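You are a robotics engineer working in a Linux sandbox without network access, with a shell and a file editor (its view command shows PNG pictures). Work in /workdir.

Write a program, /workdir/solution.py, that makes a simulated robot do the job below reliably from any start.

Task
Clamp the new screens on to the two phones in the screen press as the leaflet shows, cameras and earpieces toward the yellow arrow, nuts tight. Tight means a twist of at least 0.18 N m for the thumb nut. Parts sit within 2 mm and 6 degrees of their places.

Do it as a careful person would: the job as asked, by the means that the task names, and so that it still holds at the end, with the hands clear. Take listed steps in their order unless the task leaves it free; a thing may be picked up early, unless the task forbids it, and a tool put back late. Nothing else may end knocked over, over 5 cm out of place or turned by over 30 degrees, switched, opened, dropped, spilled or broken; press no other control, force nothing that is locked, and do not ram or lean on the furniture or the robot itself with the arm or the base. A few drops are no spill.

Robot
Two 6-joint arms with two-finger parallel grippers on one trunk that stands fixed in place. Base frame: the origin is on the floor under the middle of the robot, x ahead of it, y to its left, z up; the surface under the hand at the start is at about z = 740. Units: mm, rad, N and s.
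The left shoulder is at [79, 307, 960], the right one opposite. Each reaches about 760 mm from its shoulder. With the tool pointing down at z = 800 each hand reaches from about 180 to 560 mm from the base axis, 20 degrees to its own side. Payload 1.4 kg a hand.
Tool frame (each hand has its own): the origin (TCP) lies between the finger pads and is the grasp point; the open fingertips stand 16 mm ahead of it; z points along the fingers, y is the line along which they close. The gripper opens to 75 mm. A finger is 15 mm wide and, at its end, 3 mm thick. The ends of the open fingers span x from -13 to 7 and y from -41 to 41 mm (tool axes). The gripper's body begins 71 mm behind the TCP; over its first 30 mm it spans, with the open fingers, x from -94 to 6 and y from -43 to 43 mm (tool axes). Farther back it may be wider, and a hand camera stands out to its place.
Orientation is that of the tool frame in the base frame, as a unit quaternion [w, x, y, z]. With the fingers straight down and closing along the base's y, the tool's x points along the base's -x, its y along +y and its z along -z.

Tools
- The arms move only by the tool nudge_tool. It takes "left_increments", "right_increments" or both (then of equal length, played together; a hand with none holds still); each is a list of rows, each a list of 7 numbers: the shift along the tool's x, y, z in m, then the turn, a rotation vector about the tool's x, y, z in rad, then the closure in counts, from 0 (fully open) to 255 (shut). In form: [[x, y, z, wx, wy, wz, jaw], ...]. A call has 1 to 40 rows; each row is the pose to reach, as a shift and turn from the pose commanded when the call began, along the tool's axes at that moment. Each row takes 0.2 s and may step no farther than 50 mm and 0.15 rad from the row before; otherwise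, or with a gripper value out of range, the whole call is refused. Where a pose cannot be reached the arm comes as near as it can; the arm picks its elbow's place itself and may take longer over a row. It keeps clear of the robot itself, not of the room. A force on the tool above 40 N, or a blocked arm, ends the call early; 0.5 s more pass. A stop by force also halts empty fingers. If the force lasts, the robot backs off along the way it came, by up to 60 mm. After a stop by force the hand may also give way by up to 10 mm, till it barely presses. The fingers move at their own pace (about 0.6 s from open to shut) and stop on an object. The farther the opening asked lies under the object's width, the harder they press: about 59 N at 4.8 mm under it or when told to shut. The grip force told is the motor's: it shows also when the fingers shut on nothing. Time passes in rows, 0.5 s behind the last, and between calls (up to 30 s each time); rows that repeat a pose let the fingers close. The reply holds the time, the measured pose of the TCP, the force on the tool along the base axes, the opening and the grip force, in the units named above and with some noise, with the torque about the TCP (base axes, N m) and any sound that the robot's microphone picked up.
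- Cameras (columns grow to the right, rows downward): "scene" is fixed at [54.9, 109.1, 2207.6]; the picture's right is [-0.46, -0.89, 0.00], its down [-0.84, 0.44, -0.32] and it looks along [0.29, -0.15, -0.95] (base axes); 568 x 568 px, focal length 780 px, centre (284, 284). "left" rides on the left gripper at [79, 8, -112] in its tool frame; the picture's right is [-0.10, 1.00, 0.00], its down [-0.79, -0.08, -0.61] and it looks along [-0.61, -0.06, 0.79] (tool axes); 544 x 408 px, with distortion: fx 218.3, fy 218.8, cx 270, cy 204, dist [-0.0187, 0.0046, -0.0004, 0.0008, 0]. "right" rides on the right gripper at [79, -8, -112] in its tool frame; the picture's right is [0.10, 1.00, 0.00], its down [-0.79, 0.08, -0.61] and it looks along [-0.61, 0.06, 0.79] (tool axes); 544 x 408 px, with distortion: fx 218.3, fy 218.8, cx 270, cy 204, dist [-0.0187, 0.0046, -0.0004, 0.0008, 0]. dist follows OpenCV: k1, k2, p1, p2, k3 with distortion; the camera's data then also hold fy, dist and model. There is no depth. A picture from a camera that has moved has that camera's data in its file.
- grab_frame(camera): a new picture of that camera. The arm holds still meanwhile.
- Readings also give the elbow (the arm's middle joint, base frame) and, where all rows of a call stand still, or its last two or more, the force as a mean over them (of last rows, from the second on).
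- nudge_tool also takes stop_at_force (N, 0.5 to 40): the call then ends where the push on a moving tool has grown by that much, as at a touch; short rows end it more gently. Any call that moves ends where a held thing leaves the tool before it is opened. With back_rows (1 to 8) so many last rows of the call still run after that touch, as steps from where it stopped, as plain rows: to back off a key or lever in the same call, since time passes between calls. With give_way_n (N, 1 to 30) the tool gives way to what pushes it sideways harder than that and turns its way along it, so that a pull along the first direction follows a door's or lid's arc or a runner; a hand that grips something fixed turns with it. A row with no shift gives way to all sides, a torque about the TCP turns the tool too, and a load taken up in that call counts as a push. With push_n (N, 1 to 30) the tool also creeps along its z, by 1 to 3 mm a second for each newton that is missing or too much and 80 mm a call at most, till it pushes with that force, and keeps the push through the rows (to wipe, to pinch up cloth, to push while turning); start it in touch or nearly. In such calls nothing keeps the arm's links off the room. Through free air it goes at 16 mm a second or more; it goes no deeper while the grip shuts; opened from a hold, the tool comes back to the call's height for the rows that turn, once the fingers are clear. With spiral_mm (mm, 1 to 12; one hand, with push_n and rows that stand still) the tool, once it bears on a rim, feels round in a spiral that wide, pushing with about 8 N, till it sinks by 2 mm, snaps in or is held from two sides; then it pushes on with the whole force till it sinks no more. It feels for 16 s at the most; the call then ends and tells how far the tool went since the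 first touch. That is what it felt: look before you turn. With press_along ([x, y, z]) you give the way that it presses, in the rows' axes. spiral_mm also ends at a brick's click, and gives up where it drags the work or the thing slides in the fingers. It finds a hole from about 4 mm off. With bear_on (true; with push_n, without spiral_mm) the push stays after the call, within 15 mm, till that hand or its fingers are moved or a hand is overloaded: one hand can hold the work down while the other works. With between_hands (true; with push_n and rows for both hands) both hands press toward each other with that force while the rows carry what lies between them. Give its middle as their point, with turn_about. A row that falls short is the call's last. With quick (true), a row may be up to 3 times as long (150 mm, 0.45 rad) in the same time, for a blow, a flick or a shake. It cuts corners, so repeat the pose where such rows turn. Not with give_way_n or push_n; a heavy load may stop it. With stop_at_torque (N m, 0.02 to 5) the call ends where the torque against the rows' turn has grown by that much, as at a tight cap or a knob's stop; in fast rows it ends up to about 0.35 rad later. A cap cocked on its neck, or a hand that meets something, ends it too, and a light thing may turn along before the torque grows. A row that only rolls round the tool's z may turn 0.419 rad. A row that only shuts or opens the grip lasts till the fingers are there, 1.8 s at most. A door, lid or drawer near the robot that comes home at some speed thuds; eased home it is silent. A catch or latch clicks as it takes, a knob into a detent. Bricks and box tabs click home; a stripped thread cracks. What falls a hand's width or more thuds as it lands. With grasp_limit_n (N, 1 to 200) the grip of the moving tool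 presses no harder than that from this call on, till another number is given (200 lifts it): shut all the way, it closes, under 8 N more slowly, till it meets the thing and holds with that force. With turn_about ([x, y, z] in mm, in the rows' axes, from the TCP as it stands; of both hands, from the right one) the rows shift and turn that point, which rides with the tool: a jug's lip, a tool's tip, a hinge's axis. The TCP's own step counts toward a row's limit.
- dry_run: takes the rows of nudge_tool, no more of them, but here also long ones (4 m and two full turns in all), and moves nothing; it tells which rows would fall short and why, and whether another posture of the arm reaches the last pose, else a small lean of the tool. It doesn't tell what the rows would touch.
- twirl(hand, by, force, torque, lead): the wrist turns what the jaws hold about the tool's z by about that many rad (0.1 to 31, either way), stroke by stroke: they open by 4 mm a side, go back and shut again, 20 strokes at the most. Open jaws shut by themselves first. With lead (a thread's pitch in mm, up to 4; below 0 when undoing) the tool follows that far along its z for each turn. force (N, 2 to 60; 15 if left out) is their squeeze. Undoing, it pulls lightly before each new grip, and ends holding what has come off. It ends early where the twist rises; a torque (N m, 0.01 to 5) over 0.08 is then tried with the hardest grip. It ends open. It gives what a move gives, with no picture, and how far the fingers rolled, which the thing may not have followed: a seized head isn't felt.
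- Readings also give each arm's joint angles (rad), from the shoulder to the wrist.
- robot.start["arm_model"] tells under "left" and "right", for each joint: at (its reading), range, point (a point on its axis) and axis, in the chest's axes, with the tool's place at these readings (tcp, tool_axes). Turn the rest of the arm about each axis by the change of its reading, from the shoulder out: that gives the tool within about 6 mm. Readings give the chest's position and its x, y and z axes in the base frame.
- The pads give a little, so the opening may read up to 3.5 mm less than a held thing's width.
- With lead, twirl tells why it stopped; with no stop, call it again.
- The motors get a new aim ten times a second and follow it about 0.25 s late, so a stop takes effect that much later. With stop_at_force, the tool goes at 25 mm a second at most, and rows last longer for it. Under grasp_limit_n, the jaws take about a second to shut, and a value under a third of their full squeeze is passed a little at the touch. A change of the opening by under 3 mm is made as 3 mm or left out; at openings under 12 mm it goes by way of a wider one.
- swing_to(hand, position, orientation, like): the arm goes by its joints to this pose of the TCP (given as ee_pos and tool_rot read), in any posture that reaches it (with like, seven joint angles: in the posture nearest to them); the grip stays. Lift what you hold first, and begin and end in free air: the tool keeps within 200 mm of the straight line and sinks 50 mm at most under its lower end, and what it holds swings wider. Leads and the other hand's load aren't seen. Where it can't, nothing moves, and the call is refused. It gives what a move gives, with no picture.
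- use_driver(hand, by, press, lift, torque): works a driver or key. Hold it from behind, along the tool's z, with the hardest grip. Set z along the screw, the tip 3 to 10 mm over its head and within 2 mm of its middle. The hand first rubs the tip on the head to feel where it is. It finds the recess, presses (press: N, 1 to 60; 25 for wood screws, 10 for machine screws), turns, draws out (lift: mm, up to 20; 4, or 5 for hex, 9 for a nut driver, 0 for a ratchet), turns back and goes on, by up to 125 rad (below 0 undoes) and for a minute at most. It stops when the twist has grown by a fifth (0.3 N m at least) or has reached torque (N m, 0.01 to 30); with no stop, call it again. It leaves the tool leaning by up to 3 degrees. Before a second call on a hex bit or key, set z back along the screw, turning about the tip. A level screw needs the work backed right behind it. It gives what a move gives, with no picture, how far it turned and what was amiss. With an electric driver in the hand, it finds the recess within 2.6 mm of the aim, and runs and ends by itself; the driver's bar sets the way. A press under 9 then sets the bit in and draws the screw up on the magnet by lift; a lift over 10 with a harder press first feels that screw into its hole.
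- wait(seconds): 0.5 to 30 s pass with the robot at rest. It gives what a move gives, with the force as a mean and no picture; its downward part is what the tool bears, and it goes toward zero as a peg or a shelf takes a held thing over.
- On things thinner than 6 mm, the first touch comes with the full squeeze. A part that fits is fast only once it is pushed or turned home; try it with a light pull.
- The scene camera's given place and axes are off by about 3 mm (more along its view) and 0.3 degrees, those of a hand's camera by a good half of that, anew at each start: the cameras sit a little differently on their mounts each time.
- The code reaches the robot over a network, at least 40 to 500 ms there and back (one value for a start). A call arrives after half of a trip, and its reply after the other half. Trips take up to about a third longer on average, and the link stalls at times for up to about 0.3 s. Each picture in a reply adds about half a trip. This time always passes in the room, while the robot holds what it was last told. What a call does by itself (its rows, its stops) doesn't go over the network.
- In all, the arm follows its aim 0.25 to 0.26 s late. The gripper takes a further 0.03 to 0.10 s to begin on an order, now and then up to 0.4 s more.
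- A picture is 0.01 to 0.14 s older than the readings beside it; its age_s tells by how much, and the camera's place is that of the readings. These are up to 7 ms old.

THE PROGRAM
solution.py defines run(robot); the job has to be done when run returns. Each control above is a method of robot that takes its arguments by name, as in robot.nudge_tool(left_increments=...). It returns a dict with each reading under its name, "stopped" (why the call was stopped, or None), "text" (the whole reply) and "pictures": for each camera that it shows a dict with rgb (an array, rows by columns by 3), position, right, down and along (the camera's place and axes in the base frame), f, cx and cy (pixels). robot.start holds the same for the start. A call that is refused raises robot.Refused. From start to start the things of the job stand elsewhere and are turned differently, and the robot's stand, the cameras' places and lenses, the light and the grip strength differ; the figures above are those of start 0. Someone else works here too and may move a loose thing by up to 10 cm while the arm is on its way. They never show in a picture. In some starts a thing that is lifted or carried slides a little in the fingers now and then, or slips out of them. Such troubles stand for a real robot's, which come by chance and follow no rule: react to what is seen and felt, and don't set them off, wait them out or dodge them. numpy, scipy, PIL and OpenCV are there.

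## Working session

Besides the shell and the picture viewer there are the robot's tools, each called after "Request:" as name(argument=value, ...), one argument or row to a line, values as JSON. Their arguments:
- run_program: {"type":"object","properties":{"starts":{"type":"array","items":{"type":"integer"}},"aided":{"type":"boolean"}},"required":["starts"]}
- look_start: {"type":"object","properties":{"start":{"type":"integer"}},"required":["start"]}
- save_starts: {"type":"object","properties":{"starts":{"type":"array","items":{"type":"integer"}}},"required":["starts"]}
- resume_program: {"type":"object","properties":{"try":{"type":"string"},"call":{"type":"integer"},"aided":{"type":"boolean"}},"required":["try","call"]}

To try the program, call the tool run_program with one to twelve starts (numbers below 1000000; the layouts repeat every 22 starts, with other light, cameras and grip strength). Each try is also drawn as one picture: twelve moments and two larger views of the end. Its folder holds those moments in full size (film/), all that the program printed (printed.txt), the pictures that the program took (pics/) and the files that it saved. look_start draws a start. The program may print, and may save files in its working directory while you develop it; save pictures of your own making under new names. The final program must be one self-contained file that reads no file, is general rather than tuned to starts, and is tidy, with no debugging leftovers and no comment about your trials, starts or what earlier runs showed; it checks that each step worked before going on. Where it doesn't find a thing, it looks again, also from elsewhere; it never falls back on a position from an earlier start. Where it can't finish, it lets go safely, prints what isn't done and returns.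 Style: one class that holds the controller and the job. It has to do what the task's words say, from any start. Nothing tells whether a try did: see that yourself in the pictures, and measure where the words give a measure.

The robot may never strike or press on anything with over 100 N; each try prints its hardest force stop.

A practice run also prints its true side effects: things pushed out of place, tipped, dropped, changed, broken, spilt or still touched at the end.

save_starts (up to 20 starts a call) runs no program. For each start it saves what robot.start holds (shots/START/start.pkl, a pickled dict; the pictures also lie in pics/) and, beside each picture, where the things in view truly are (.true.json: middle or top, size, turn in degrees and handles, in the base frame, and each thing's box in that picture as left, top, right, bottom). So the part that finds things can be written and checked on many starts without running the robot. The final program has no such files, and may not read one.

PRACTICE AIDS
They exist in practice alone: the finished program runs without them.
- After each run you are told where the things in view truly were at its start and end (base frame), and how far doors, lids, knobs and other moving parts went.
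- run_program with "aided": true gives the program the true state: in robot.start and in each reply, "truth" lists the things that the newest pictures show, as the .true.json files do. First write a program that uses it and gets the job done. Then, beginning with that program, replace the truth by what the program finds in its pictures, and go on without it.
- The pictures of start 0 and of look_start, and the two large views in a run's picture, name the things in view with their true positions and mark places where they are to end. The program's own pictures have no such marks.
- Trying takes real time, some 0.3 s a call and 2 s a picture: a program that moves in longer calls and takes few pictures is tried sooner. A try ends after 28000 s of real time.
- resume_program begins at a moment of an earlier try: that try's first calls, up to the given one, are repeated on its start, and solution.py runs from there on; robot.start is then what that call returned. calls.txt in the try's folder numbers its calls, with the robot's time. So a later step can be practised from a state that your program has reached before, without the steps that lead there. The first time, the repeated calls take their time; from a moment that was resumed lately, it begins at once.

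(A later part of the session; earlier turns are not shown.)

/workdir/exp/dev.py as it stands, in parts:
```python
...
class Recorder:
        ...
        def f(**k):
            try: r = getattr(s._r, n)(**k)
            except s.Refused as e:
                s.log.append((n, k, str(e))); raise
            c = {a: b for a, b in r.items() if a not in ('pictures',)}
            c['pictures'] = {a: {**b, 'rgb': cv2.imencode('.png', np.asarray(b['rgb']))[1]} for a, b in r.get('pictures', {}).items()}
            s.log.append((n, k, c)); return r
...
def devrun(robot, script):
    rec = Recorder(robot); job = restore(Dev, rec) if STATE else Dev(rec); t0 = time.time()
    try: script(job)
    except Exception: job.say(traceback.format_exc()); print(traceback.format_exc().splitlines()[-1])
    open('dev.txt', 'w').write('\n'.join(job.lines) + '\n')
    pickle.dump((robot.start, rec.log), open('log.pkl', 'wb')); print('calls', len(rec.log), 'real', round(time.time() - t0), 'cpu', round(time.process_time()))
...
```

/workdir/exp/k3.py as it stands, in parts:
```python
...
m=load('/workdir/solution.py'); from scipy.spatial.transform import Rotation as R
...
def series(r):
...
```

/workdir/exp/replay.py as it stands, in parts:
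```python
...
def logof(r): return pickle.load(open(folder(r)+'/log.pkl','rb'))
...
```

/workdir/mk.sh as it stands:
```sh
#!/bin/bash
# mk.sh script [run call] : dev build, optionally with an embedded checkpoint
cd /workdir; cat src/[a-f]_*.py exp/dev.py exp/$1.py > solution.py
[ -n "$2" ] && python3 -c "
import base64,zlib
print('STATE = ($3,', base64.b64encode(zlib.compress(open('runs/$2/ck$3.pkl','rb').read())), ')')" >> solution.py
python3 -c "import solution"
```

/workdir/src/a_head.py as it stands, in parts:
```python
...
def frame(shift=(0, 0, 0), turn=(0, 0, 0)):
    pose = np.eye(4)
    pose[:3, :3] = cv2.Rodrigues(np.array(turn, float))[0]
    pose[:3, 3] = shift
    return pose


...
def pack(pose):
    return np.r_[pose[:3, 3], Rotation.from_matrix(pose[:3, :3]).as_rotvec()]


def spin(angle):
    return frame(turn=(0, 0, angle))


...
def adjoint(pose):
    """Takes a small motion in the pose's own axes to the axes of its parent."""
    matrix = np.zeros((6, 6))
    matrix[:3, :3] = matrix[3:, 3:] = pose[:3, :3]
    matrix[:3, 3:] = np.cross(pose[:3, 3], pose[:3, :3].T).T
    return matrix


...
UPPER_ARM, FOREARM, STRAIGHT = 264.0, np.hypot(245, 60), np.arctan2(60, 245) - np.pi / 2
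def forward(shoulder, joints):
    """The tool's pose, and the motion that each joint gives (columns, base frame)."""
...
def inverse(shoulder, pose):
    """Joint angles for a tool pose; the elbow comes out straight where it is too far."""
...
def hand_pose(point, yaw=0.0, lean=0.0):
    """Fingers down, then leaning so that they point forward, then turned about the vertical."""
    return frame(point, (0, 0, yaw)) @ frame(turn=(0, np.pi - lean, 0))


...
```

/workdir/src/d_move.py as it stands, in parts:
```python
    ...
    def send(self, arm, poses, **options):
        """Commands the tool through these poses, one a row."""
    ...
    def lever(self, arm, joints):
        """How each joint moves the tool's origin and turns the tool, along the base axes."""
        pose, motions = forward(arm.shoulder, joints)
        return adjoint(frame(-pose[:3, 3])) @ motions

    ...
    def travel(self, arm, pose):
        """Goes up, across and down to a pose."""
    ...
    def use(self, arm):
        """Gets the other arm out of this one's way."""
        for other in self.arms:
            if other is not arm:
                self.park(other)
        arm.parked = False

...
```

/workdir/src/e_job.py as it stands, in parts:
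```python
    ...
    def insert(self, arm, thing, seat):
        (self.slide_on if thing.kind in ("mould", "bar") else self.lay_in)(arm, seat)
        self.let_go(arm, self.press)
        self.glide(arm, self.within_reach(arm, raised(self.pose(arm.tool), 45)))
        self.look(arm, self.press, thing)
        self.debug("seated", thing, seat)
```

Request:
run_program(
  starts=[19],
)

```text
start 19: the program ran to its end; ended at 100 s after 52 calls; force stops 0; side effects: none; picture: runs/014_start19/film.png
truly, at the start (base frame, mm): screen press middle [457.0, -84.0, 773.0], turned -93.0 degrees; blue phone mould middle [520.0, 76.0, 752.0], turned -94.0 degrees; screenless blue phone middle [379.0, 243.0, 756.0], turned -109.0 degrees; black phone screen middle [522.0, 193.0, 754.0], turned -109.0 degrees; pressure pad middle [347.0, 99.0, 745.0], turned -101.0 degrees; pressure bar middle [274.0, -46.0, 747.0], turned -3.0 degrees; red phone mould middle [480.0, -240.0, 752.0], turned -101.0 degrees; screenless red phone middle [378.0, -353.0, 756.0], turned -106.0 degrees; white phone screen middle [523.0, -396.0, 754.0], turned -106.0 degrees; pressure pad middle [278.0, -216.0, 745.0], turned -91.0 degrees; pressure bar middle [323.0, -65.0, 747.0], turned -6.0 degrees; thumb nut middle [663.0, 181.0, 750.0], turned 149.0 degrees; thumb nut middle [650.0, -17.0, 750.0], turned 61.0 degrees; thumb nut middle [593.0, -133.0, 750.0], turned -75.0 degrees; thumb nut middle [613.0, -216.0, 750.0], turned 178.0 degrees; beige parts mat middle [451.0, -375.0, 747.0], turned -106.0 degrees
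truly, at the end (base frame, mm): screen press middle [457.0, -84.0, 773.0], turned -93.0 degrees; blue phone mould middle [520.0, 76.0, 752.0], turned -94.0 degrees; screenless blue phone middle [379.0, 243.0, 756.0], turned -109.0 degrees; black phone screen middle [522.0, 193.0, 754.0], turned -109.0 degrees; pressure pad middle [347.0, 99.0, 745.0], turned -101.0 degrees; pressure bar middle [274.0, -46.0, 747.0], turned -3.0 degrees; red phone mould middle [480.0, -240.0, 752.0], turned -101.0 degrees; screenless red phone middle [378.0, -353.0, 756.0], turned -106.0 degrees; white phone screen middle [523.0, -396.0, 754.0], turned -106.0 degrees; pressure pad middle [278.0, -216.0, 745.0], turned -91.0 degrees; pressure bar middle [323.0, -65.0, 747.0], turned -6.0 degrees; thumb nut middle [663.0, 181.0, 750.0], turned 149.0 degrees; thumb nut middle [650.0, -17.0, 750.0], turned 61.0 degrees; thumb nut middle [593.0, -133.0, 750.0], turned -75.0 degrees; thumb nut middle [613.0, -216.0, 750.0], turned 178.0 degrees; green cable box middle [394.0, 380.0, 754.0], turned -99.0 degrees
r back40 r1    5.0  18.1   4.0   5.7   7.9   5.8 | sd   1.9   2.3   6.3   3.4   2.6   2.4 | mm [1.02, 0.71, 1.64]
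r back40 r2    2.8  16.5   3.4   4.7  10.6   5.8 | sd   1.2   2.6   6.6   4.5   1.5   3.0 | mm [0.58, 0.49, 1.26]
r back40 r4    3.6  13.7   4.4   6.7  10.1   6.3 | sd   0.7   1.9   8.2   5.8   2.0   2.0 | mm [0.56, 0.37, 1.69]
r back40 r8    4.1  13.6   4.3   5.6  10.2   9.0 | sd   1.1   2.5   4.2   3.0   1.6   1.5 | mm [0.31, 0.45, 0.76]
r back60 r3    3.4  20.0   1.9   5.4  10.4   8.0 | sd   0.6   5.2   8.2   4.8   1.4   2.6 | mm [0.55, 0.43, 1.01]
Refused: row 3 steps farther than a row can; nothing moved
calls 52 real 46 cpu 1
```

```bash
cd /workdir && cat > exp/x3.py <<'E'
def script(job):
    rng = np.random.default_rng(0); f = lambda x: ' '.join(f'{v*1e3:4.1f}' for v in x)
    for arm, pose in ((job.arms[0], hand_pose((480, -150, 900), 0, 0.1)), (job.arms[1], hand_pose((480, -30, 880), 0, 0.35))):
        job.use(arm); job.travel(arm, pose); S = np.array([0, 0, 0, 1, 1, 1]); band = np.array([0, 0, 0, 7, 8, 6]) * 1e-3
        for name in ('step', 'ramp4', 'back5', 'back3', 'back8', 'degauss'):
            L = []; q0 = arm.joints
            for k in range(14):
                q = np.where(S, q0 + rng.uniform(-6e-3, 6e-3, 6), arm.joints); now = inverse(arm.shoulder, arm.command)
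                way = np.sign(q - arm.joints) if name in ('step', 'ramp4') else S * (name != 'degauss'); c = np.where(S, q + way * band, now)
                if name == 'step': cs = [c]
                elif name == 'ramp4': cs = np.linspace(now, c, int(abs(c - now).max() / 4e-3) + 2)[1:]
                elif name == 'degauss': cs = [c + S * a * 1e-3 * s for a in np.arange(22, 0, -3) for s in (0.7, 1, -0.7, -1)] + [c]
                else: cs = [c - S * a * 1e-3 for a in [20, 36, *np.arange(36, 0, -int(name[4])), 0]]
                job.send(arm, [forward(arm.shoulder, c)[0] for c in [*cs, cs[-1]]]); L.append(arm.joints - q)
            L = np.array(L); print(arm.name[0], name.ljust(8), f(L.mean(0)[3:]), '| sd', f(L.std(0)), '| mm', np.round((L @ job.lever(arm, q0)[:3].T).std(0), 2).tolist())
def run(robot): devrun(robot, script)
E
./mk.sh x3
```

```text
(no output)
```

Request:
run_program(
  starts=[19],
)

```text
start 19: the program ran to its end; ended at 564 s after 176 calls; force stops 0; side effects: none; picture: runs/015_start19/film.png
truly, at the start (base frame, mm): screen press middle [457.0, -84.0, 773.0], turned -93.0 degrees; blue phone mould middle [520.0, 76.0, 752.0], turned -94.0 degrees; screenless blue phone middle [379.0, 243.0, 756.0], turned -109.0 degrees; black phone screen middle [522.0, 193.0, 754.0], turned -109.0 degrees; pressure pad middle [347.0, 99.0, 745.0], turned -101.0 degrees; pressure bar middle [274.0, -46.0, 747.0], turned -3.0 degrees; red phone mould middle [480.0, -240.0, 752.0], turned -101.0 degrees; screenless red phone middle [378.0, -353.0, 756.0], turned -106.0 degrees; white phone screen middle [523.0, -396.0, 754.0], turned -106.0 degrees; pressure pad middle [278.0, -216.0, 745.0], turned -91.0 degrees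; pressure bar middle [323.0, -65.0, 747.0], turned -6.0 degrees; thumb nut middle [663.0, 181.0, 750.0], turned 149.0 degrees; thumb nut middle [650.0, -17.0, 750.0], turned 61.0 degrees; thumb nut middle [593.0, -133.0, 750.0], turned -75.0 degrees; thumb nut middle [613.0, -216.0, 750.0], turned 178.0 degrees; beige parts mat middle [451.0, -375.0, 747.0], turned -106.0 degrees
truly, at the end (base frame, mm): screen press middle [457.0, -84.0, 773.0], turned -93.0 degrees; blue phone mould middle [520.0, 76.0, 752.0], turned -94.0 degrees; screenless blue phone middle [379.0, 243.0, 756.0], turned -109.0 degrees; black phone screen middle [522.0, 193.0, 754.0], turned -109.0 degrees; pressure pad middle [347.0, 99.0, 745.0], turned -101.0 degrees; pressure bar middle [274.0, -46.0, 747.0], turned -3.0 degrees; red phone mould middle [480.0, -240.0, 752.0], turned -101.0 degrees; screenless red phone middle [378.0, -353.0, 756.0], turned -106.0 degrees; white phone screen middle [523.0, -396.0, 754.0], turned -106.0 degrees; pressure pad middle [278.0, -216.0, 745.0], turned -91.0 degrees; pressure bar middle [323.0, -65.0, 747.0], turned -6.0 degrees; thumb nut middle [663.0, 181.0, 750.0], turned 149.0 degrees; thumb nut middle [650.0, -17.0, 750.0], turned 61.0 degrees; thumb nut middle [593.0, -133.0, 750.0], turned -75.0 degrees; thumb nut middle [613.0, -216.0, 750.0], turned 178.0 degrees; brown parts mat middle [451.0, 218.0, 747.0], turned -109.0 degrees
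r step     -0.2 -0.6  0.3 | sd  1.6  2.0  3.0  4.8  2.3  2.2 | mm [0.78, 0.75, 0.33]
r ramp4     0.7  0.9  0.5 | sd  1.3  2.1  3.8  4.0  2.3  1.8 | mm [0.97, 0.56, 0.43]
r back5     0.0 -3.1 -1.1 | sd  1.1  1.3  2.3  4.4  2.1  2.2 | mm [1.19, 0.33, 0.42]
r back3     1.9 -2.0  0.0 | sd  1.0  1.9  4.7  3.5  1.6  2.3 | mm [0.82, 0.53, 0.52]
r back8     0.7 -2.4 -1.7 | sd  0.5  1.2  2.5  4.0  1.9  1.6 | mm [0.86, 0.44, 0.39]
r degauss   0.8 -1.2  0.6 | sd  0.7  2.3  4.2  2.2  1.6  1.0 | mm [0.64, 0.47, 0.84]
l step     -1.7 -1.0  0.9 | sd  1.4  3.7 18.1  8.5  2.6  1.9 | mm [2.05, 1.01, 3.54]
l ramp4     1.3  0.7 -1.1 | sd  1.2  3.4 14.9  5.7  2.8  3.1 | mm [1.87, 1.26, 3.52]
l back5     6.0 -0.6 -0.7 | sd  1.0  4.4 15.3  9.2  1.6  1.7 | mm [2.02, 1.51, 3.22]
l back3     7.6 -1.2 -0.2 | sd  1.1  2.8 12.1  6.0  3.1  1.4 | mm [1.4, 1.19, 3.29]
l back8     5.6 -0.8 -1.1 | sd  1.1  2.9 13.4  7.4  2.5  1.8 | mm [1.66, 1.16, 2.86]
l degauss   0.8 -1.0 -0.7 | sd  0.9  4.0 10.3  5.7  1.2  1.7 | mm [1.21, 1.28, 2.46]
calls 176 real 266 cpu 1
```

```bash
cd /workdir && python3 exp/k3.py 015_start19 90 112 | cut -c1-85; python3 exp/k3.py 015_start19 163 176 | cut -c1-85; python3 - <<'E'
import sys; sys.path.insert(0,'/workdir/exp')
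from replay import *
s,L=logof('015_start19'); print(L[100][2]['text'])
E
```

```text
90 r 34 dcmd    0    0    0    6    5   -9 | lag   -1    2    1    2    4   -1 | drif
91 r 20 dcmd -876 -825  932   -5   37 -374 | lag   -4    0   -2    3   -2    0 | drif
92 l 27 dcmd -1237 1085 -1326  -34  219 -707 | lag   -3    6   -3    1   -3    0 | dr
93 l  2 dcmd    0    0   -0   11   16   11 | lag   -3    3    2    6   11    2 | drif
94 l  2 dcmd   -0   -0    0  -18  -24  -12 | lag   -2    4   -5    3   -4   -8 | drif
95 l  2 dcmd   -0    0   -0    8   17   -4 | lag   -2    7  -12   10    9   -8 | drif
96 l  2 dcmd    0    0   -0    7    4   -3 | lag   -1    7  -11   11    8   -5 | drif
97 l  2 dcmd    0    0    0    0    3   -1 | lag   -2    3   -3    5    9   -5 | drif
98 l  2 dcmd    0    0   -0  -17  -24   18 | lag   -2    6   -8   -3  -13    7 | drif
99 l  2 dcmd   -0   -0    0   15   22  -20 | lag   -3   -1   12   -9    6   -6 | drif
100 l  2 dcmd    0    0   -0  -10  -19   15 | lag   -3   -3   20  -18   -6    3 | dri
101 l  2 dcmd    0   -0    0   -8   21  -14 | lag   -1    4  -20    9   10   -3 | dri
102 l  2 dcmd    0    0   -0   22  -24   11 | lag   -0    2  -12    8   -5    5 | dri
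103 l  2 dcmd   -0   -0    0  -23   24  -14 | lag   -4   -3   25  -16    7   -7 | dri
104 l  2 dcmd    0    0   -0    2  -23   15 | lag   -2   -4   -0    1   -4    5 | dri
105 l  2 dcmd   -0   -0    0   17   21    5 | lag   -1   -1  -12   14    5    2 | dri
106 l  2 dcmd   -0    0   -0    2  -17  -18 | lag   -2    0  -14   16   -4   -5 | dri
107 l  7 dcmd    0   -0    0  -23   17   -1 | lag   -3   -4   20  -17    9   -5 | dri
108 l  2 dcmd   -0    0   -0   -2   -0   -2 | lag   -1   -0   -6   -1    7    1 | dri
109 l  6 dcmd    0    0   -0   18  -18   16 | lag   -2    2    1    1   -6    9 | dri
110 l  6 dcmd   -0    0    0  -20   -3   -2 | lag   -2   -1    0   -4  -10    5 | dri
111 l  6 dcmd    0   -0    0   16   19  -14 | lag   -3   -4    6   -4    8   -8 | dri
112 l  7 dcmd    0    0   -0  -13  -23   17 | lag   -1  -10    2   -4  -12    4 | dri
163 l 34 dcmd   -0    0   -0    4   -9   -3 | lag   -0   -9   18  -14    1    2 | dri
164 l 34 dcmd    0   -0    0   -5    3  -10 | lag    1   -5   12   -2    1    2 | dri
165 l 34 dcmd    0    0   -0    3    0    9 | lag    1   -6    9   -3    0   -0 | dri
166 l 34 dcmd   -0    0    0   -4   -1   -3 | lag    1   -7   -3   -3   -0   -3 | dri
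167 l 34 dcmd    0    0   -0   -3    1   -1 | lag    1   -9   -9    4    4    1 | dri
168 l 34 dcmd   -0   -0    0   -1    3    1 | lag    0   -6   -1   -1    0    2 | dri
169 l 34 dcmd    0   -0    0    6  -10    1 | lag    1   -8   19  -11   -1    1 | dri
170 l 34 dcmd    0   -0    0    5    6   -5 | lag   -0   -4    1   -0    0   -1 | dri
171 l 34 dcmd    0    0   -0   -7    0    9 | lag    0   -0  -11    7    2    3 | dri
172 l 34 dcmd    0    0    0    6    2  -10 | lag    1    5   -6    6    0    1 | dri
173 l 34 dcmd   -0   -0    0   -9   -2    8 | lag   -0   -1   -6    3    2    3 | dri
174 l 34 dcmd    0    0   -0   -1   -1    1 | lag    0   -3   -1   -0    3   -2 | dri
175 l 34 dcmd    0    0   -0    4   -7   -0 | lag    0   -1   -6    4    1    1 | dri
176 l 34 dcmd    0    0   -0    6    3   -7 | lag    1   -7    1   -0    0   -0 | dri
clock: 302.2
left_ee_pos: [481.8, -29.7, 877.2]
left_tool_rot: [0.177, -0.004, 0.984, 0.0]
left_wrist_force: [3.5, -2.9, 1.0]
left_moment: [-0.01, 0.08, 0.0]
left_gripper_width: 75.1
left_grasp_force: 0.2
left_joint angles: [0.682, 1.075, 0.0, 0.602, 1.185, 1.794, 0.66]
left_elbow: [255.9, 141.1, 1086.2]
right_ee_pos: [250.8, -418.8, 959.3]
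right_tool_rot: [0.0, 0.245, 0.969, 0.001]
right_wrist_force: [-0.8, 0.0, 0.1]
right_moment: [0.01, -0.03, 0.04]
right_gripper_width: 75.1
right_grasp_force: 0.0
right_joint angles: [-0.548, -0.009, 0.0, 1.916, 1.234, 1.569, -0.052]
right_elbow: [75.1, -309.2, 1224.0]
left joints allow a turn about the tool's z of: [0.349, -1.396]
chest position: [0.1, 0.2, 960.1]
chest axes: [[1.0, 0.0, 0.0], [0.0, 1.0, 0.0], [0.0, 0.0, 1.0]]
```

```bash
cd /workdir && cat > solution.py <<'E'
import numpy as np
def run(robot):
    def J(r): return np.array(r['left_joint angles'])[[0,1,3,4,5,6]]*1e3
    j0=J(robot.start)
    def show(tag,R):
        A=np.array([J(r)-j0 for r in R]).round().astype(int); print(tag,' | '.join(' '.join(map(str,A[:,k])) for k in (1,2,3)),'Fz',' '.join(f"{r['left_wrist_force'][2]:.0f}" for r in R))
    N=lambda *rows: robot.nudge_tool(left_increments=[[*r,0] for r in rows]); Z=[0]*6
    show('wait',[robot.wait(seconds=0.5+0.037*i) for i in range(6)])
    show('null',[N(Z,Z) for i in range(6)])
    for s in (1,-1,1,-1):
        r=[.004*s,0,0,0,.018*s,0]; show('step,wait',[N(r,r)]+[robot.wait(seconds=0.5+0.037*i) for i in range(3)]+[N(Z,Z) for i in range(2)])
    show('tiny',[N([0,1e-5*(-1)**i,0,0,0,0]) for i in range(10)])
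    show('roll',[N([0,0,0,0,0,.002*(-1)**i]) for i in range(10)])
E
```

```text
(no output)
```

Request:
resume_program(
  try="015_start19",
  call=100,
)

```text
start 19: the program ran to its end; ended at 354 s after 56 calls; force stops 0; side effects: none; picture: runs/016_start19/film.png
truly, at the start (base frame, mm): screen press middle [457.0, -84.0, 773.0], turned -93.0 degrees; blue phone mould middle [520.0, 76.0, 752.0], turned -94.0 degrees; screenless blue phone middle [379.0, 243.0, 756.0], turned -109.0 degrees; black phone screen middle [522.0, 193.0, 754.0], turned -109.0 degrees; pressure pad middle [347.0, 99.0, 745.0], turned -101.0 degrees; pressure bar middle [274.0, -46.0, 747.0], turned -3.0 degrees; red phone mould middle [480.0, -240.0, 752.0], turned -101.0 degrees; screenless red phone middle [378.0, -353.0, 756.0], turned -106.0 degrees; white phone screen middle [523.0, -396.0, 754.0], turned -106.0 degrees; pressure pad middle [278.0, -216.0, 745.0], turned -91.0 degrees; pressure bar middle [323.0, -65.0, 747.0], turned -6.0 degrees; thumb nut middle [663.0, 181.0, 750.0], turned 149.0 degrees; thumb nut middle [650.0, -17.0, 750.0], turned 61.0 degrees; thumb nut middle [593.0, -133.0, 750.0], turned -75.0 degrees; thumb nut middle [613.0, -216.0, 750.0], turned 178.0 degrees; beige parts mat middle [451.0, -375.0, 747.0], turned -106.0 degrees
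truly, at the end (base frame, mm): screen press middle [457.0, -84.0, 773.0], turned -93.0 degrees; blue phone mould middle [520.0, 76.0, 752.0], turned -94.0 degrees; screenless blue phone middle [379.0, 243.0, 756.0], turned -109.0 degrees; black phone screen middle [522.0, 193.0, 754.0], turned -109.0 degrees; pressure pad middle [347.0, 99.0, 745.0], turned -101.0 degrees; pressure bar middle [274.0, -46.0, 747.0], turned -3.0 degrees; red phone mould middle [480.0, -240.0, 752.0], turned -101.0 degrees; screenless red phone middle [378.0, -353.0, 756.0], turned -106.0 degrees; white phone screen middle [523.0, -396.0, 754.0], turned -106.0 degrees; pressure pad middle [278.0, -216.0, 745.0], turned -91.0 degrees; pressure bar middle [323.0, -65.0, 747.0], turned -6.0 degrees; thumb nut middle [663.0, 181.0, 750.0], turned 149.0 degrees; thumb nut middle [650.0, -17.0, 750.0], turned 61.0 degrees; thumb nut middle [593.0, -133.0, 750.0], turned -75.0 degrees; thumb nut middle [613.0, -216.0, 750.0], turned 178.0 degrees; brown parts mat middle [451.0, 218.0, 747.0], turned -109.0 degrees
wait 0 0 0 0 0 0 | 0 0 0 0 0 0 | 0 0 0 0 0 0 Fz 0 1 -0 -0 -0 -1
null 0 0 0 0 0 0 | 0 0 0 0 0 0 | 0 0 0 0 0 0 Fz -2 -1 0 -0 -1 -1
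step,wait -2 -2 -2 -2 -2 -2 | 27 28 28 28 28 28 | -5 -5 -5 -5 -5 -5 Fz -3 -2 -1 -2 -1 -2
step,wait 4 2 2 2 2 2 | -5 -5 -5 -5 -5 -5 | 2 2 2 2 2 2 Fz -1 -2 -2 -0 -1 -1
step,wait 4 4 4 4 4 4 | 21 21 21 21 21 21 | -9 -9 -9 -9 -9 -9 Fz 0 -1 -1 -0 -0 -0
step,wait 4 4 4 4 4 4 | 14 14 14 14 14 14 | -12 -12 -12 -12 -12 -12 Fz 0 0 0 0 0 -0
tiny 4 4 4 4 4 4 4 4 4 4 | 14 14 14 14 14 14 14 14 14 14 | -12 -12 -12 -12 -12 -12 -12 -12 -12 -12 Fz 1 0 1 1 0 1 0 -0 1 0
roll 4 4 4 4 4 4 4 4 4 4 | 14 14 14 14 14 14 14 14 14 14 | -12 -12 -12 -12 -12 -12 -12 -12 -12 -12 Fz 1 0 1 -0 1 1 1 1 1 1
```

```bash
cd /workdir && cat src/a_head.py > solution.py; cat >> solution.py <<'E'
def run(robot):
    def J(r): return np.array(r['left_joint angles'])[[0,1,3,4,5,6]]*1e3
    j0=J(robot.start); sh=np.array([60,300,960.]); r=robot.start
    def Q(r): w,x,y,z=r['left_tool_rot']; return inverse(sh,frame(r['left_ee_pos'],Rotation.from_quat([x,y,z,w]).as_rotvec()))
    c0=Q(r); st={}
    def swing(c):
        P=forward(sh,c)[0]; x,y,z,w=Rotation.from_matrix(P[:3,:3]).as_quat(); st['P']=P
        return robot.swing_to(hand='left',position=P[:3,3].tolist(),orientation=[w,x,y,z])
    def nudge(c,n=2,**k):
        P=forward(sh,c)[0]; s=pack(inv(st['P'])@P)/(1e3,1e3,1e3,1,1,1); st['P']=P
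        return robot.nudge_tool(left_increments=[[*s.tolist(),0]]*n,**k)
    def show(tag,f,ds):
        A=np.array([(Q(f(c0+d))-c0)*1e3 for d in ds]).round().astype(int); print(tag,' | '.join(' '.join(map(str,A[:,k])) for k in (1,2,3)))
    E=np.eye(6)*1e-3; alt=lambda v,n=8:[v*(-1)**i for i in range(n)]
    show('swing q4 15',swing,alt(15*E[3]))
    show('nudge q4 15',nudge,alt(15*E[3]))
    show('nudge q4 2',nudge,alt(2*E[3]))
    show('nudge q5 15',nudge,alt(15*E[4]))
    show('nudge q6 15',nudge,alt(15*E[5]))
    show('nudge q1 8',nudge,alt(8*E[0]))
    show('nudge q2 20',nudge,alt(20*E[1]))
    show('swing q2 20',swing,alt(20*E[1]))
    show('quick q4 15',lambda c:nudge(c,quick=True),alt(15*E[3]))
    show('long q4 15',lambda c:nudge(c,8),alt(15*E[3]))
E
```

```text
(no output)
```

Request:
resume_program(
  try="015_start19",
  call=100,
)

```text
start 19: the program ran to its end; ended at 386 s after 80 calls; force stops 0; side effects: none; picture: runs/017_start19/film.png
truly, at the start (base frame, mm): screen press middle [457.0, -84.0, 773.0], turned -93.0 degrees; blue phone mould middle [520.0, 76.0, 752.0], turned -94.0 degrees; screenless blue phone middle [379.0, 243.0, 756.0], turned -109.0 degrees; black phone screen middle [522.0, 193.0, 754.0], turned -109.0 degrees; pressure pad middle [347.0, 99.0, 745.0], turned -101.0 degrees; pressure bar middle [274.0, -46.0, 747.0], turned -3.0 degrees; red phone mould middle [480.0, -240.0, 752.0], turned -101.0 degrees; screenless red phone middle [378.0, -353.0, 756.0], turned -106.0 degrees; white phone screen middle [523.0, -396.0, 754.0], turned -106.0 degrees; pressure pad middle [278.0, -216.0, 745.0], turned -91.0 degrees; pressure bar middle [323.0, -65.0, 747.0], turned -6.0 degrees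; thumb nut middle [663.0, 181.0, 750.0], turned 149.0 degrees; thumb nut middle [650.0, -17.0, 750.0], turned 61.0 degrees; thumb nut middle [593.0, -133.0, 750.0], turned -75.0 degrees; thumb nut middle [613.0, -216.0, 750.0], turned 178.0 degrees; beige parts mat middle [451.0, -375.0, 747.0], turned -106.0 degrees
truly, at the end (base frame, mm): screen press middle [457.0, -84.0, 773.0], turned -93.0 degrees; blue phone mould middle [520.0, 76.0, 752.0], turned -94.0 degrees; screenless blue phone middle [379.0, 243.0, 756.0], turned -109.0 degrees; black phone screen middle [522.0, 193.0, 754.0], turned -109.0 degrees; pressure pad middle [347.0, 99.0, 745.0], turned -101.0 degrees; pressure bar middle [274.0, -46.0, 747.0], turned -3.0 degrees; red phone mould middle [480.0, -240.0, 752.0], turned -101.0 degrees; screenless red phone middle [378.0, -353.0, 756.0], turned -106.0 degrees; white phone screen middle [523.0, -396.0, 754.0], turned -106.0 degrees; pressure pad middle [278.0, -216.0, 745.0], turned -91.0 degrees; pressure bar middle [323.0, -65.0, 747.0], turned -6.0 degrees; thumb nut middle [663.0, 181.0, 750.0], turned 149.0 degrees; thumb nut middle [650.0, -17.0, 750.0], turned 61.0 degrees; thumb nut middle [593.0, -133.0, 750.0], turned -75.0 degrees; thumb nut middle [613.0, -216.0, 750.0], turned 178.0 degrees; brown parts mat middle [451.0, 218.0, 747.0], turned -109.0 degrees
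swing q4 15 -5 -3 -3 5 6 10 1 7 | 14 -2 17 -5 11 -7 17 -21 | -3 -8 0 -9 -5 -7 -1 5
nudge q4 15 1 4 -2 -5 4 6 8 6 | 10 -16 11 14 7 3 5 -13 | 10 1 7 -18 6 -8 10 -6
nudge q4 2 13 12 12 9 7 10 11 11 | -18 -15 -15 -22 12 -5 -7 -7 | 8 6 6 10 -4 3 4 4
nudge q5 15 7 7 1 8 12 6 9 8 | 7 -4 -11 -24 -12 -17 -4 -2 | -6 4 7 14 9 10 5 3
nudge q6 15 9 13 2 8 8 6 15 12 | -4 -37 2 -27 -12 -2 -10 -1 | 5 21 0 15 6 -2 4 -1
nudge q1 8 9 10 7 1 11 10 7 3 | 12 7 10 3 -20 -23 -11 -9 | -10 -2 -7 -2 14 14 7 5
nudge q2 20 15 3 6 -1 -4 -1 8 -5 | -5 2 -3 6 17 6 9 -1 | 5 3 2 0 -11 -2 0 1
swing q2 20 7 -15 -1 -3 1 10 12 2 | -14 19 4 6 6 -32 -12 3 | 9 -8 0 -1 -2 28 9 1
quick q4 15 -3 1 2 11 13 9 6 7 | 9 -8 -10 -32 -8 -20 12 -9 | 13 -6 19 10 23 1 6 -6
long q4 15 6 6 4 4 0 -3 0 5 | 2 5 14 -6 21 9 5 -12 | 11 -12 8 -9 1 -19 12 -7
```

```bash
cd /workdir && ./mk.sh x1 && cat > /tmp/k.py <<'E'
import sys; sys.path.insert(0,'/workdir/exp')
from k3 import *
f=lambda x:' '.join(f'{v*1e3:4.0f}' for v in x); np.set_printoptions(precision=1,suppress=True,linewidth=150)
K=np.array([80,80,80,10,10,10])*1e3; A=[]
for e in series('015_start19'):
    h=e['h']; sh=np.array([60,300*(1 if h=='left' else -1),960.]); pose,mo=m.forward(sh,e['q']); Jm=m.adjoint(m.frame(-pose[:3,3]))@mo
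    w=np.r_[e['c'][h+'_wrist_force'],np.array(e['c'][h+'_moment'])*1e3]; l2=-Jm.T@w/K; lag=e['cs'][-1]-e['q']
    A.append([h=='left',*(Jm@(l2-lag))*(1,1,1,1e3,1e3,1e3),*l2*1e3,*lag*1e3])
    if 97<=e['i']<=112: print(e['i'],f(lag),'| force',f(l2),'| aim err',np.array(A[-1][1:7]))
A=np.array(A)
for s in (0,1): a=A[A[:,0]==s][:,1:]; print('mean',a.mean(0)); print('sd  ',a.std(0))
E
python3 /tmp/k.py
```

```text
97   -2    3   -3    5    9   -5 | force   -7    9   10   58  -17   -0 | aim err [-16.7   5.   -9.   28.2  72.2 -16.3]
98   -2    6   -8   -3  -13    7 | force    3   -9  -17 -144    6  -11 | aim err [  32.2  -19.9   15.2  -96.  -139.6   25.7]
99   -3   -1   12   -9    6   -6 | force   -5   -4   -9  -84  -11  -10 | aim err [ 15.1 -17.6   9.2 -76.1 -65.9  -2.3]
100   -3   -3   20  -18   -6    3 | force    1  -21  -26 -186    1  -22 | aim err [  42.1  -31.1   28.4 -150.7 -185.8   29.1]
101   -1    4  -20    9   10   -3 | force    1   10   15  108    7   13 | aim err [-24.3  21.2 -16.5  91.4 110.7 -14.5]
102   -0    2  -12    8   -5    5 | force   -4   -0    3   38   -7    6 | aim err [-9.2  4.9 -4.1 26.6 33.8 -5.2]
103   -4   -3   25  -16    7   -7 | force   -3  -19  -26 -198   -7  -28 | aim err [  42.1  -37.2   29.7 -174.9 -185.8   17.1]
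104   -2   -4   -0    1   -4    5 | force    1    4    8   76    1   11 | aim err [-14.6  14.8  -9.3  63.2  68.1  -1.3]
105   -1   -1  -12   14    5    2 | force    2    4    6   49    9   10 | aim err [-8.6 10.  -8.9 42.8 43.2 -4. ]
106   -2    0  -14   16   -4   -5 | force   -2    0    3   34  -12   -2 | aim err [-7.4  4.  -5.7 18.7 32.7 -6.4]
107   -3   -4   20  -17    9   -5 | force    0  -10  -10  -54    5   -5 | aim err [ 12.6  -8.8  13.2 -49.  -54.6   2.2]
108   -1   -0   -6   -1    7    1 | force   -2    3    8   77   -3    3 | aim err [-18.5  12.2  -8.3  52.5  79.9  -5.6]
109   -2    2    1    1   -6    9 | force    2   -0    4   42    2   11 | aim err [-5.7  9.5 -0.8 33.  26.7  4.9]
110   -2   -1    0   -4  -10    5 | force   -5   -7  -13 -118  -13  -12 | aim err [  22.6  -21.9   11.1  -92.7 -101.5   12.5]
111   -3   -4    6   -4    8   -8 | force   -4   -6   -7  -41   -6   -7 | aim err [  7.1  -9.9   5.5 -42.8 -31.4  -6.3]
112   -1  -10    2   -4  -12    4 | force   -7  -22  -31 -235  -17  -27 | aim err [  47.1  -44.7   23.1 -187.8 -211.2   21.6]
mean [  6.8   1.9   1.9   8.1 -31.3  -0.2  -0.4  -1.8  -3.5 -22.7   2.6   3.5  -0.4   2.4  -1.1   2.9   4.9   3.6]
sd   [16.   6.3  3.6 26.3 68.8  5.4  2.7  5.7  9.5 60.5  9.7  5.8  0.8  1.4  2.8  5.6  7.2  4.9]
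mean [-0.3 -0.9 -0.9 -3.4  2.4  0.2 -0.8 -1.6 -0.9 -0.8  0.9  1.8 -0.5 -4.4  0.9  0.1  4.7  3.4]
sd   [ 22.2  20.3  12.9  89.   99.3  10.6   3.7   9.5  13.7 106.7   9.9  13.4   1.3   4.6  10.6   8.    6.5   4.6]
```

```bash
cd /workdir && cat > exp/k4.py <<'E'
import sys; sys.path.insert(0,'/workdir/exp')
from k3 import *
G={}
for pat in sys.argv[1:]:
  for r in sorted(glob.glob(f'/workdir/runs/{pat}*')):
    for e in series(r.split('/')[-1]):
        d=e['cs']-e['cs'][0]
        if np.abs(d[:,2]).max()<.004 and np.abs(d).max()>.008: G.setdefault((round((e['q'][2]-m.STRAIGHT)*5)/5,e['h'][0],r.split('start')[1]),[]).append([*(e['q']-e['q0'])[2:3]*1e3,*e['q']])
for k in sorted(G):
    a=np.array(G[k])
    if len(a)>2: print(k,len(a),f'rms dq3 {np.sqrt((a[:,0]**2).mean()):.1f}',a[:,1:].mean(0).round(1).tolist())
E
python3 exp/k4.py 008 009 011 013 015
```

```text
(0.4, 'l', '19') 80 rms dq3 14.2 [-0.7, 1.1, -1.0, 1.2, 0.2, -0.7]
(0.6, 'l', '11') 3 rms dq3 10.1 [-0.7, 1.2, -0.8, 1.2, 0.1, -0.6]
(0.6, 'l', '17') 10 rms dq3 7.3 [-0.7, 1.1, -0.8, 0.8, 0.2, -0.5]
(0.6, 'l', '19') 17 rms dq3 8.3 [-0.7, 1.1, -0.7, 1.0, 0.1, -0.6]
(0.8, 'r', '17') 28 rms dq3 5.3 [0.3, 1.0, -0.5, 1.0, -0.0, 0.4]
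(0.8, 'r', '19') 84 rms dq3 3.5 [0.3, 0.8, -0.6, 1.2, -0.0, 0.3]
(1.0, 'r', '0') 10 rms dq3 4.3 [0.2, 0.8, -0.3, 0.9, -0.0, 0.3]
(1.0, 'r', '11') 4 rms dq3 5.0 [0.4, 0.9, -0.3, 1.0, 0.0, 0.4]
(1.0, 'r', '19') 12 rms dq3 2.5 [0.4, 0.9, -0.3, 0.9, -0.0, 0.4]
(1.2, 'r', '11') 3 rms dq3 5.6 [0.4, 0.7, -0.1, 0.9, -0.0, 0.4]
(1.4, 'r', '11') 6 rms dq3 5.7 [0.3, 0.8, 0.0, 0.7, -0.0, 0.4]
(1.6, 'r', '2') 4 rms dq3 1.5 [0.3, 0.6, 0.2, 0.7, -0.0, 0.3]
```

```bash
cd /workdir && cat > exp/x3.py <<'E'
def script(job):
    rng = np.random.default_rng(0); f = lambda x: ' '.join(f'{v*1e3:4.1f}' for v in x)
    for arm, pose in ((job.arms[0], hand_pose((480, -150, 840), 0, 0.1)), (job.arms[1], hand_pose((490, -40, 840), 0, 0.42))):
        job.use(arm); job.travel(arm, pose); q0 = inverse(arm.shoulder, pose); print('bend', round(q0[2] - STRAIGHT, 2)); Jm = job.lever(arm, q0)
        up = solve(Jm, [0, 0, 1, 0, 0, 0]); pit = solve(Jm, [0, 0, 0, *Jm[3:, 1]]); pit /= pit[2]; side = np.array([.3, 0, 0, 0, -1, 1]); band = np.array([3, 14, 4, 6, 9, 7]) * 1e-3
        print('up', f(up), 'pit', f(pit / 1e3))
        for name in ('vert', 'vert+side', 'all', 'pitch+side', 'pitchneg', 'vert+dith'):
            L = []
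            for k in range(12):
                q = inverse(arm.shoulder, frame(rng.uniform(-1, 1, 3)) @ pose); t = np.linspace(1, 0, 11)[:, None]; e = np.clip(t * 1.5 - .5, 0, 1)
                path = q + {'vert': 14 * up * t, 'vert+side': 14 * up * t + side * .02 * e, 'all': -np.array([.3, .6, 1, -1, -1, 1]) * .03 * t, 'pitch+side': 14 * up * t - pit * .04 * t + side * .02 * e,
                            'pitchneg': 14 * up * t + pit * .04 * t + side * .02 * e, 'vert+dith': 14 * up * t}[name]
                cs = path + band * np.tanh((q - path[0]) / .005)
                if name == 'vert+dith': cs = cs + np.array([.3, 0, 0, 0, 1, 1]) * .028 * t * (-1) ** np.arange(11)[:, None]
                first = path[0] - band * np.tanh((q - path[0]) / .005)
                job.send(arm, [forward(arm.shoulder, c)[0] for c in [first, first, *cs, cs[-1]]]); L.append(arm.joints - q)
            L = np.array(L); X = L @ Jm.T * (1, 1, 1, 80, 80, 80); X[:, :3] = X[:, :3] @ spin(q0[0])[:3, :3]
            print(arm.name[0], name.ljust(10), f(L.mean(0)), '| mean', X.mean(0)[[0, 1, 2, 5]], 'sd', np.round(X.std(0)[[0, 1, 2, 5]], 2).tolist())
def run(robot): devrun(robot, script)
E
./mk.sh x3
```

```text
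(no output)
```

Request:
run_program(
  starts=[17],
)

```text
start 17: the program ran to its end; ended at 556 s after 152 calls; force stops 0; side effects: none; picture: runs/018_start17/film.png
truly, at the start (base frame, mm): screen press middle [508.0, -99.0, 768.0], turned -96.0 degrees; blue phone mould middle [537.0, 44.0, 748.0], turned -95.0 degrees; screenless blue phone middle [411.0, 183.0, 751.0], turned -92.0 degrees; black phone screen middle [563.0, 179.0, 749.0], turned -92.0 degrees; pressure pad middle [355.0, 76.0, 741.0], turned 87.0 degrees; pressure bar middle [308.0, -87.0, 742.0], turned -9.0 degrees; red phone mould middle [541.0, -266.0, 748.0], turned -102.0 degrees; screenless red phone middle [402.0, -380.0, 751.0], turned -100.0 degrees; white phone screen middle [552.0, -405.0, 749.0], turned -100.0 degrees; pressure pad middle [355.0, -266.0, 741.0], turned -90.0 degrees; pressure bar middle [360.0, -88.0, 742.0], turned -6.0 degrees; thumb nut middle [637.0, -196.0, 745.0], turned 104.0 degrees; thumb nut middle [684.0, 7.0, 745.0], turned -67.0 degrees; thumb nut middle [674.0, 92.0, 745.0], turned 157.0 degrees; thumb nut middle [663.0, -309.0, 745.0], turned 87.0 degrees; brown parts mat middle [487.0, 181.0, 743.0], turned -92.0 degrees
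truly, at the end (base frame, mm): screen press middle [508.0, -99.0, 768.0], turned -96.0 degrees; blue phone mould middle [537.0, 44.0, 748.0], turned -95.0 degrees; screenless blue phone middle [411.0, 183.0, 751.0], turned -92.0 degrees; black phone screen middle [563.0, 179.0, 749.0], turned -92.0 degrees; pressure pad middle [355.0, 76.0, 741.0], turned 87.0 degrees; pressure bar middle [308.0, -87.0, 742.0], turned -9.0 degrees; red phone mould middle [541.0, -266.0, 748.0], turned -102.0 degrees; screenless red phone middle [402.0, -380.0, 751.0], turned -100.0 degrees; white phone screen middle [552.0, -405.0, 749.0], turned -100.0 degrees; pressure pad middle [355.0, -266.0, 741.0], turned -90.0 degrees; pressure bar middle [360.0, -88.0, 742.0], turned -6.0 degrees; thumb nut middle [637.0, -196.0, 745.0], turned 104.0 degrees; thumb nut middle [684.0, 7.0, 745.0], turned -67.0 degrees; thumb nut middle [674.0, 92.0, 745.0], turned 157.0 degrees; thumb nut middle [663.0, -309.0, 745.0], turned 87.0 degrees; brown parts mat middle [487.0, 181.0, 743.0], turned -92.0 degrees
bend 0.93
up  0.0 -1.0 -2.3  3.3  0.0  0.0 pit -0.0 -0.6  1.0 -0.9 -0.0 -0.0
r vert       -2.5  0.2 -0.5  0.3  4.9  0.4 | mean [ 0.1 -0.3  0.  -0.2] sd [0.57, 0.31, 1.11, 0.14]
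r vert+side   0.9 -0.4 -4.3  2.9 -2.6  0.4 | mean [ 0.6 -0.   1.2  0. ] sd [0.43, 0.43, 0.71, 0.24]
r all        -0.7 -2.0  3.7 -4.2  3.3 -0.9 | mean [ 0.2  0.2 -0.   0. ] sd [0.53, 0.47, 0.9, 0.17]
r pitch+side  0.2  1.4 -8.3  7.1 -0.6 -1.8 | mean [ 0.5 -0.1  1.4  0.2] sd [0.77, 0.56, 1.83, 0.18]
r pitchneg    0.4 -2.7  5.4 -3.9 -1.2 -1.9 | mean [-0.3 -0.1 -0.2  0.2] sd [0.61, 0.29, 0.86, 0.2]
r vert+dith   0.3 -0.2 -0.6 -0.0  0.3 -0.4 | mean [0.2 0.2 0.2 0.1] sd [0.42, 0.45, 0.79, 0.21]
bend 0.54
up -0.0 -0.2 -3.5  3.7 -0.0 -0.0 pit  0.0 -0.5  1.0 -0.8  0.0  0.0
l vert        1.5  2.7 -9.1 10.7  0.0  0.6 | mean [-0.7  0.9  0.8  0.1] sd [0.76, 0.34, 1.79, 0.1]
l vert+side  -0.4  2.3 -3.8  6.3 -1.6  2.0 | mean [-0.9 -0.4 -0.4 -0.2] sd [0.76, 0.44, 2.24, 0.23]
l all        -0.8  0.2  4.2 -0.6  0.8 -2.4 | mean [-0.8 -0.4 -1.3  0.1] sd [0.65, 0.33, 1.81, 0.17]
l pitch+side -1.1  5.8 -11.1 13.4 -0.7  0.4 | mean [-1.1 -0.7 -0.3 -0.1] sd [0.46, 0.5, 1.82, 0.12]
l pitchneg   -1.0 -3.2  8.5 -2.1 -0.8 -0.1 | mean [-1.2 -0.7 -0.7 -0.1] sd [0.68, 0.37, 1.63, 0.15]
l vert+dith  -0.1  3.5 -2.8  6.1 -0.6 -0.8 | mean [-1.2 -0.2 -1.3  0. ] sd [0.98, 0.38, 2.42, 0.13]
calls 152 real 212 cpu 1
```

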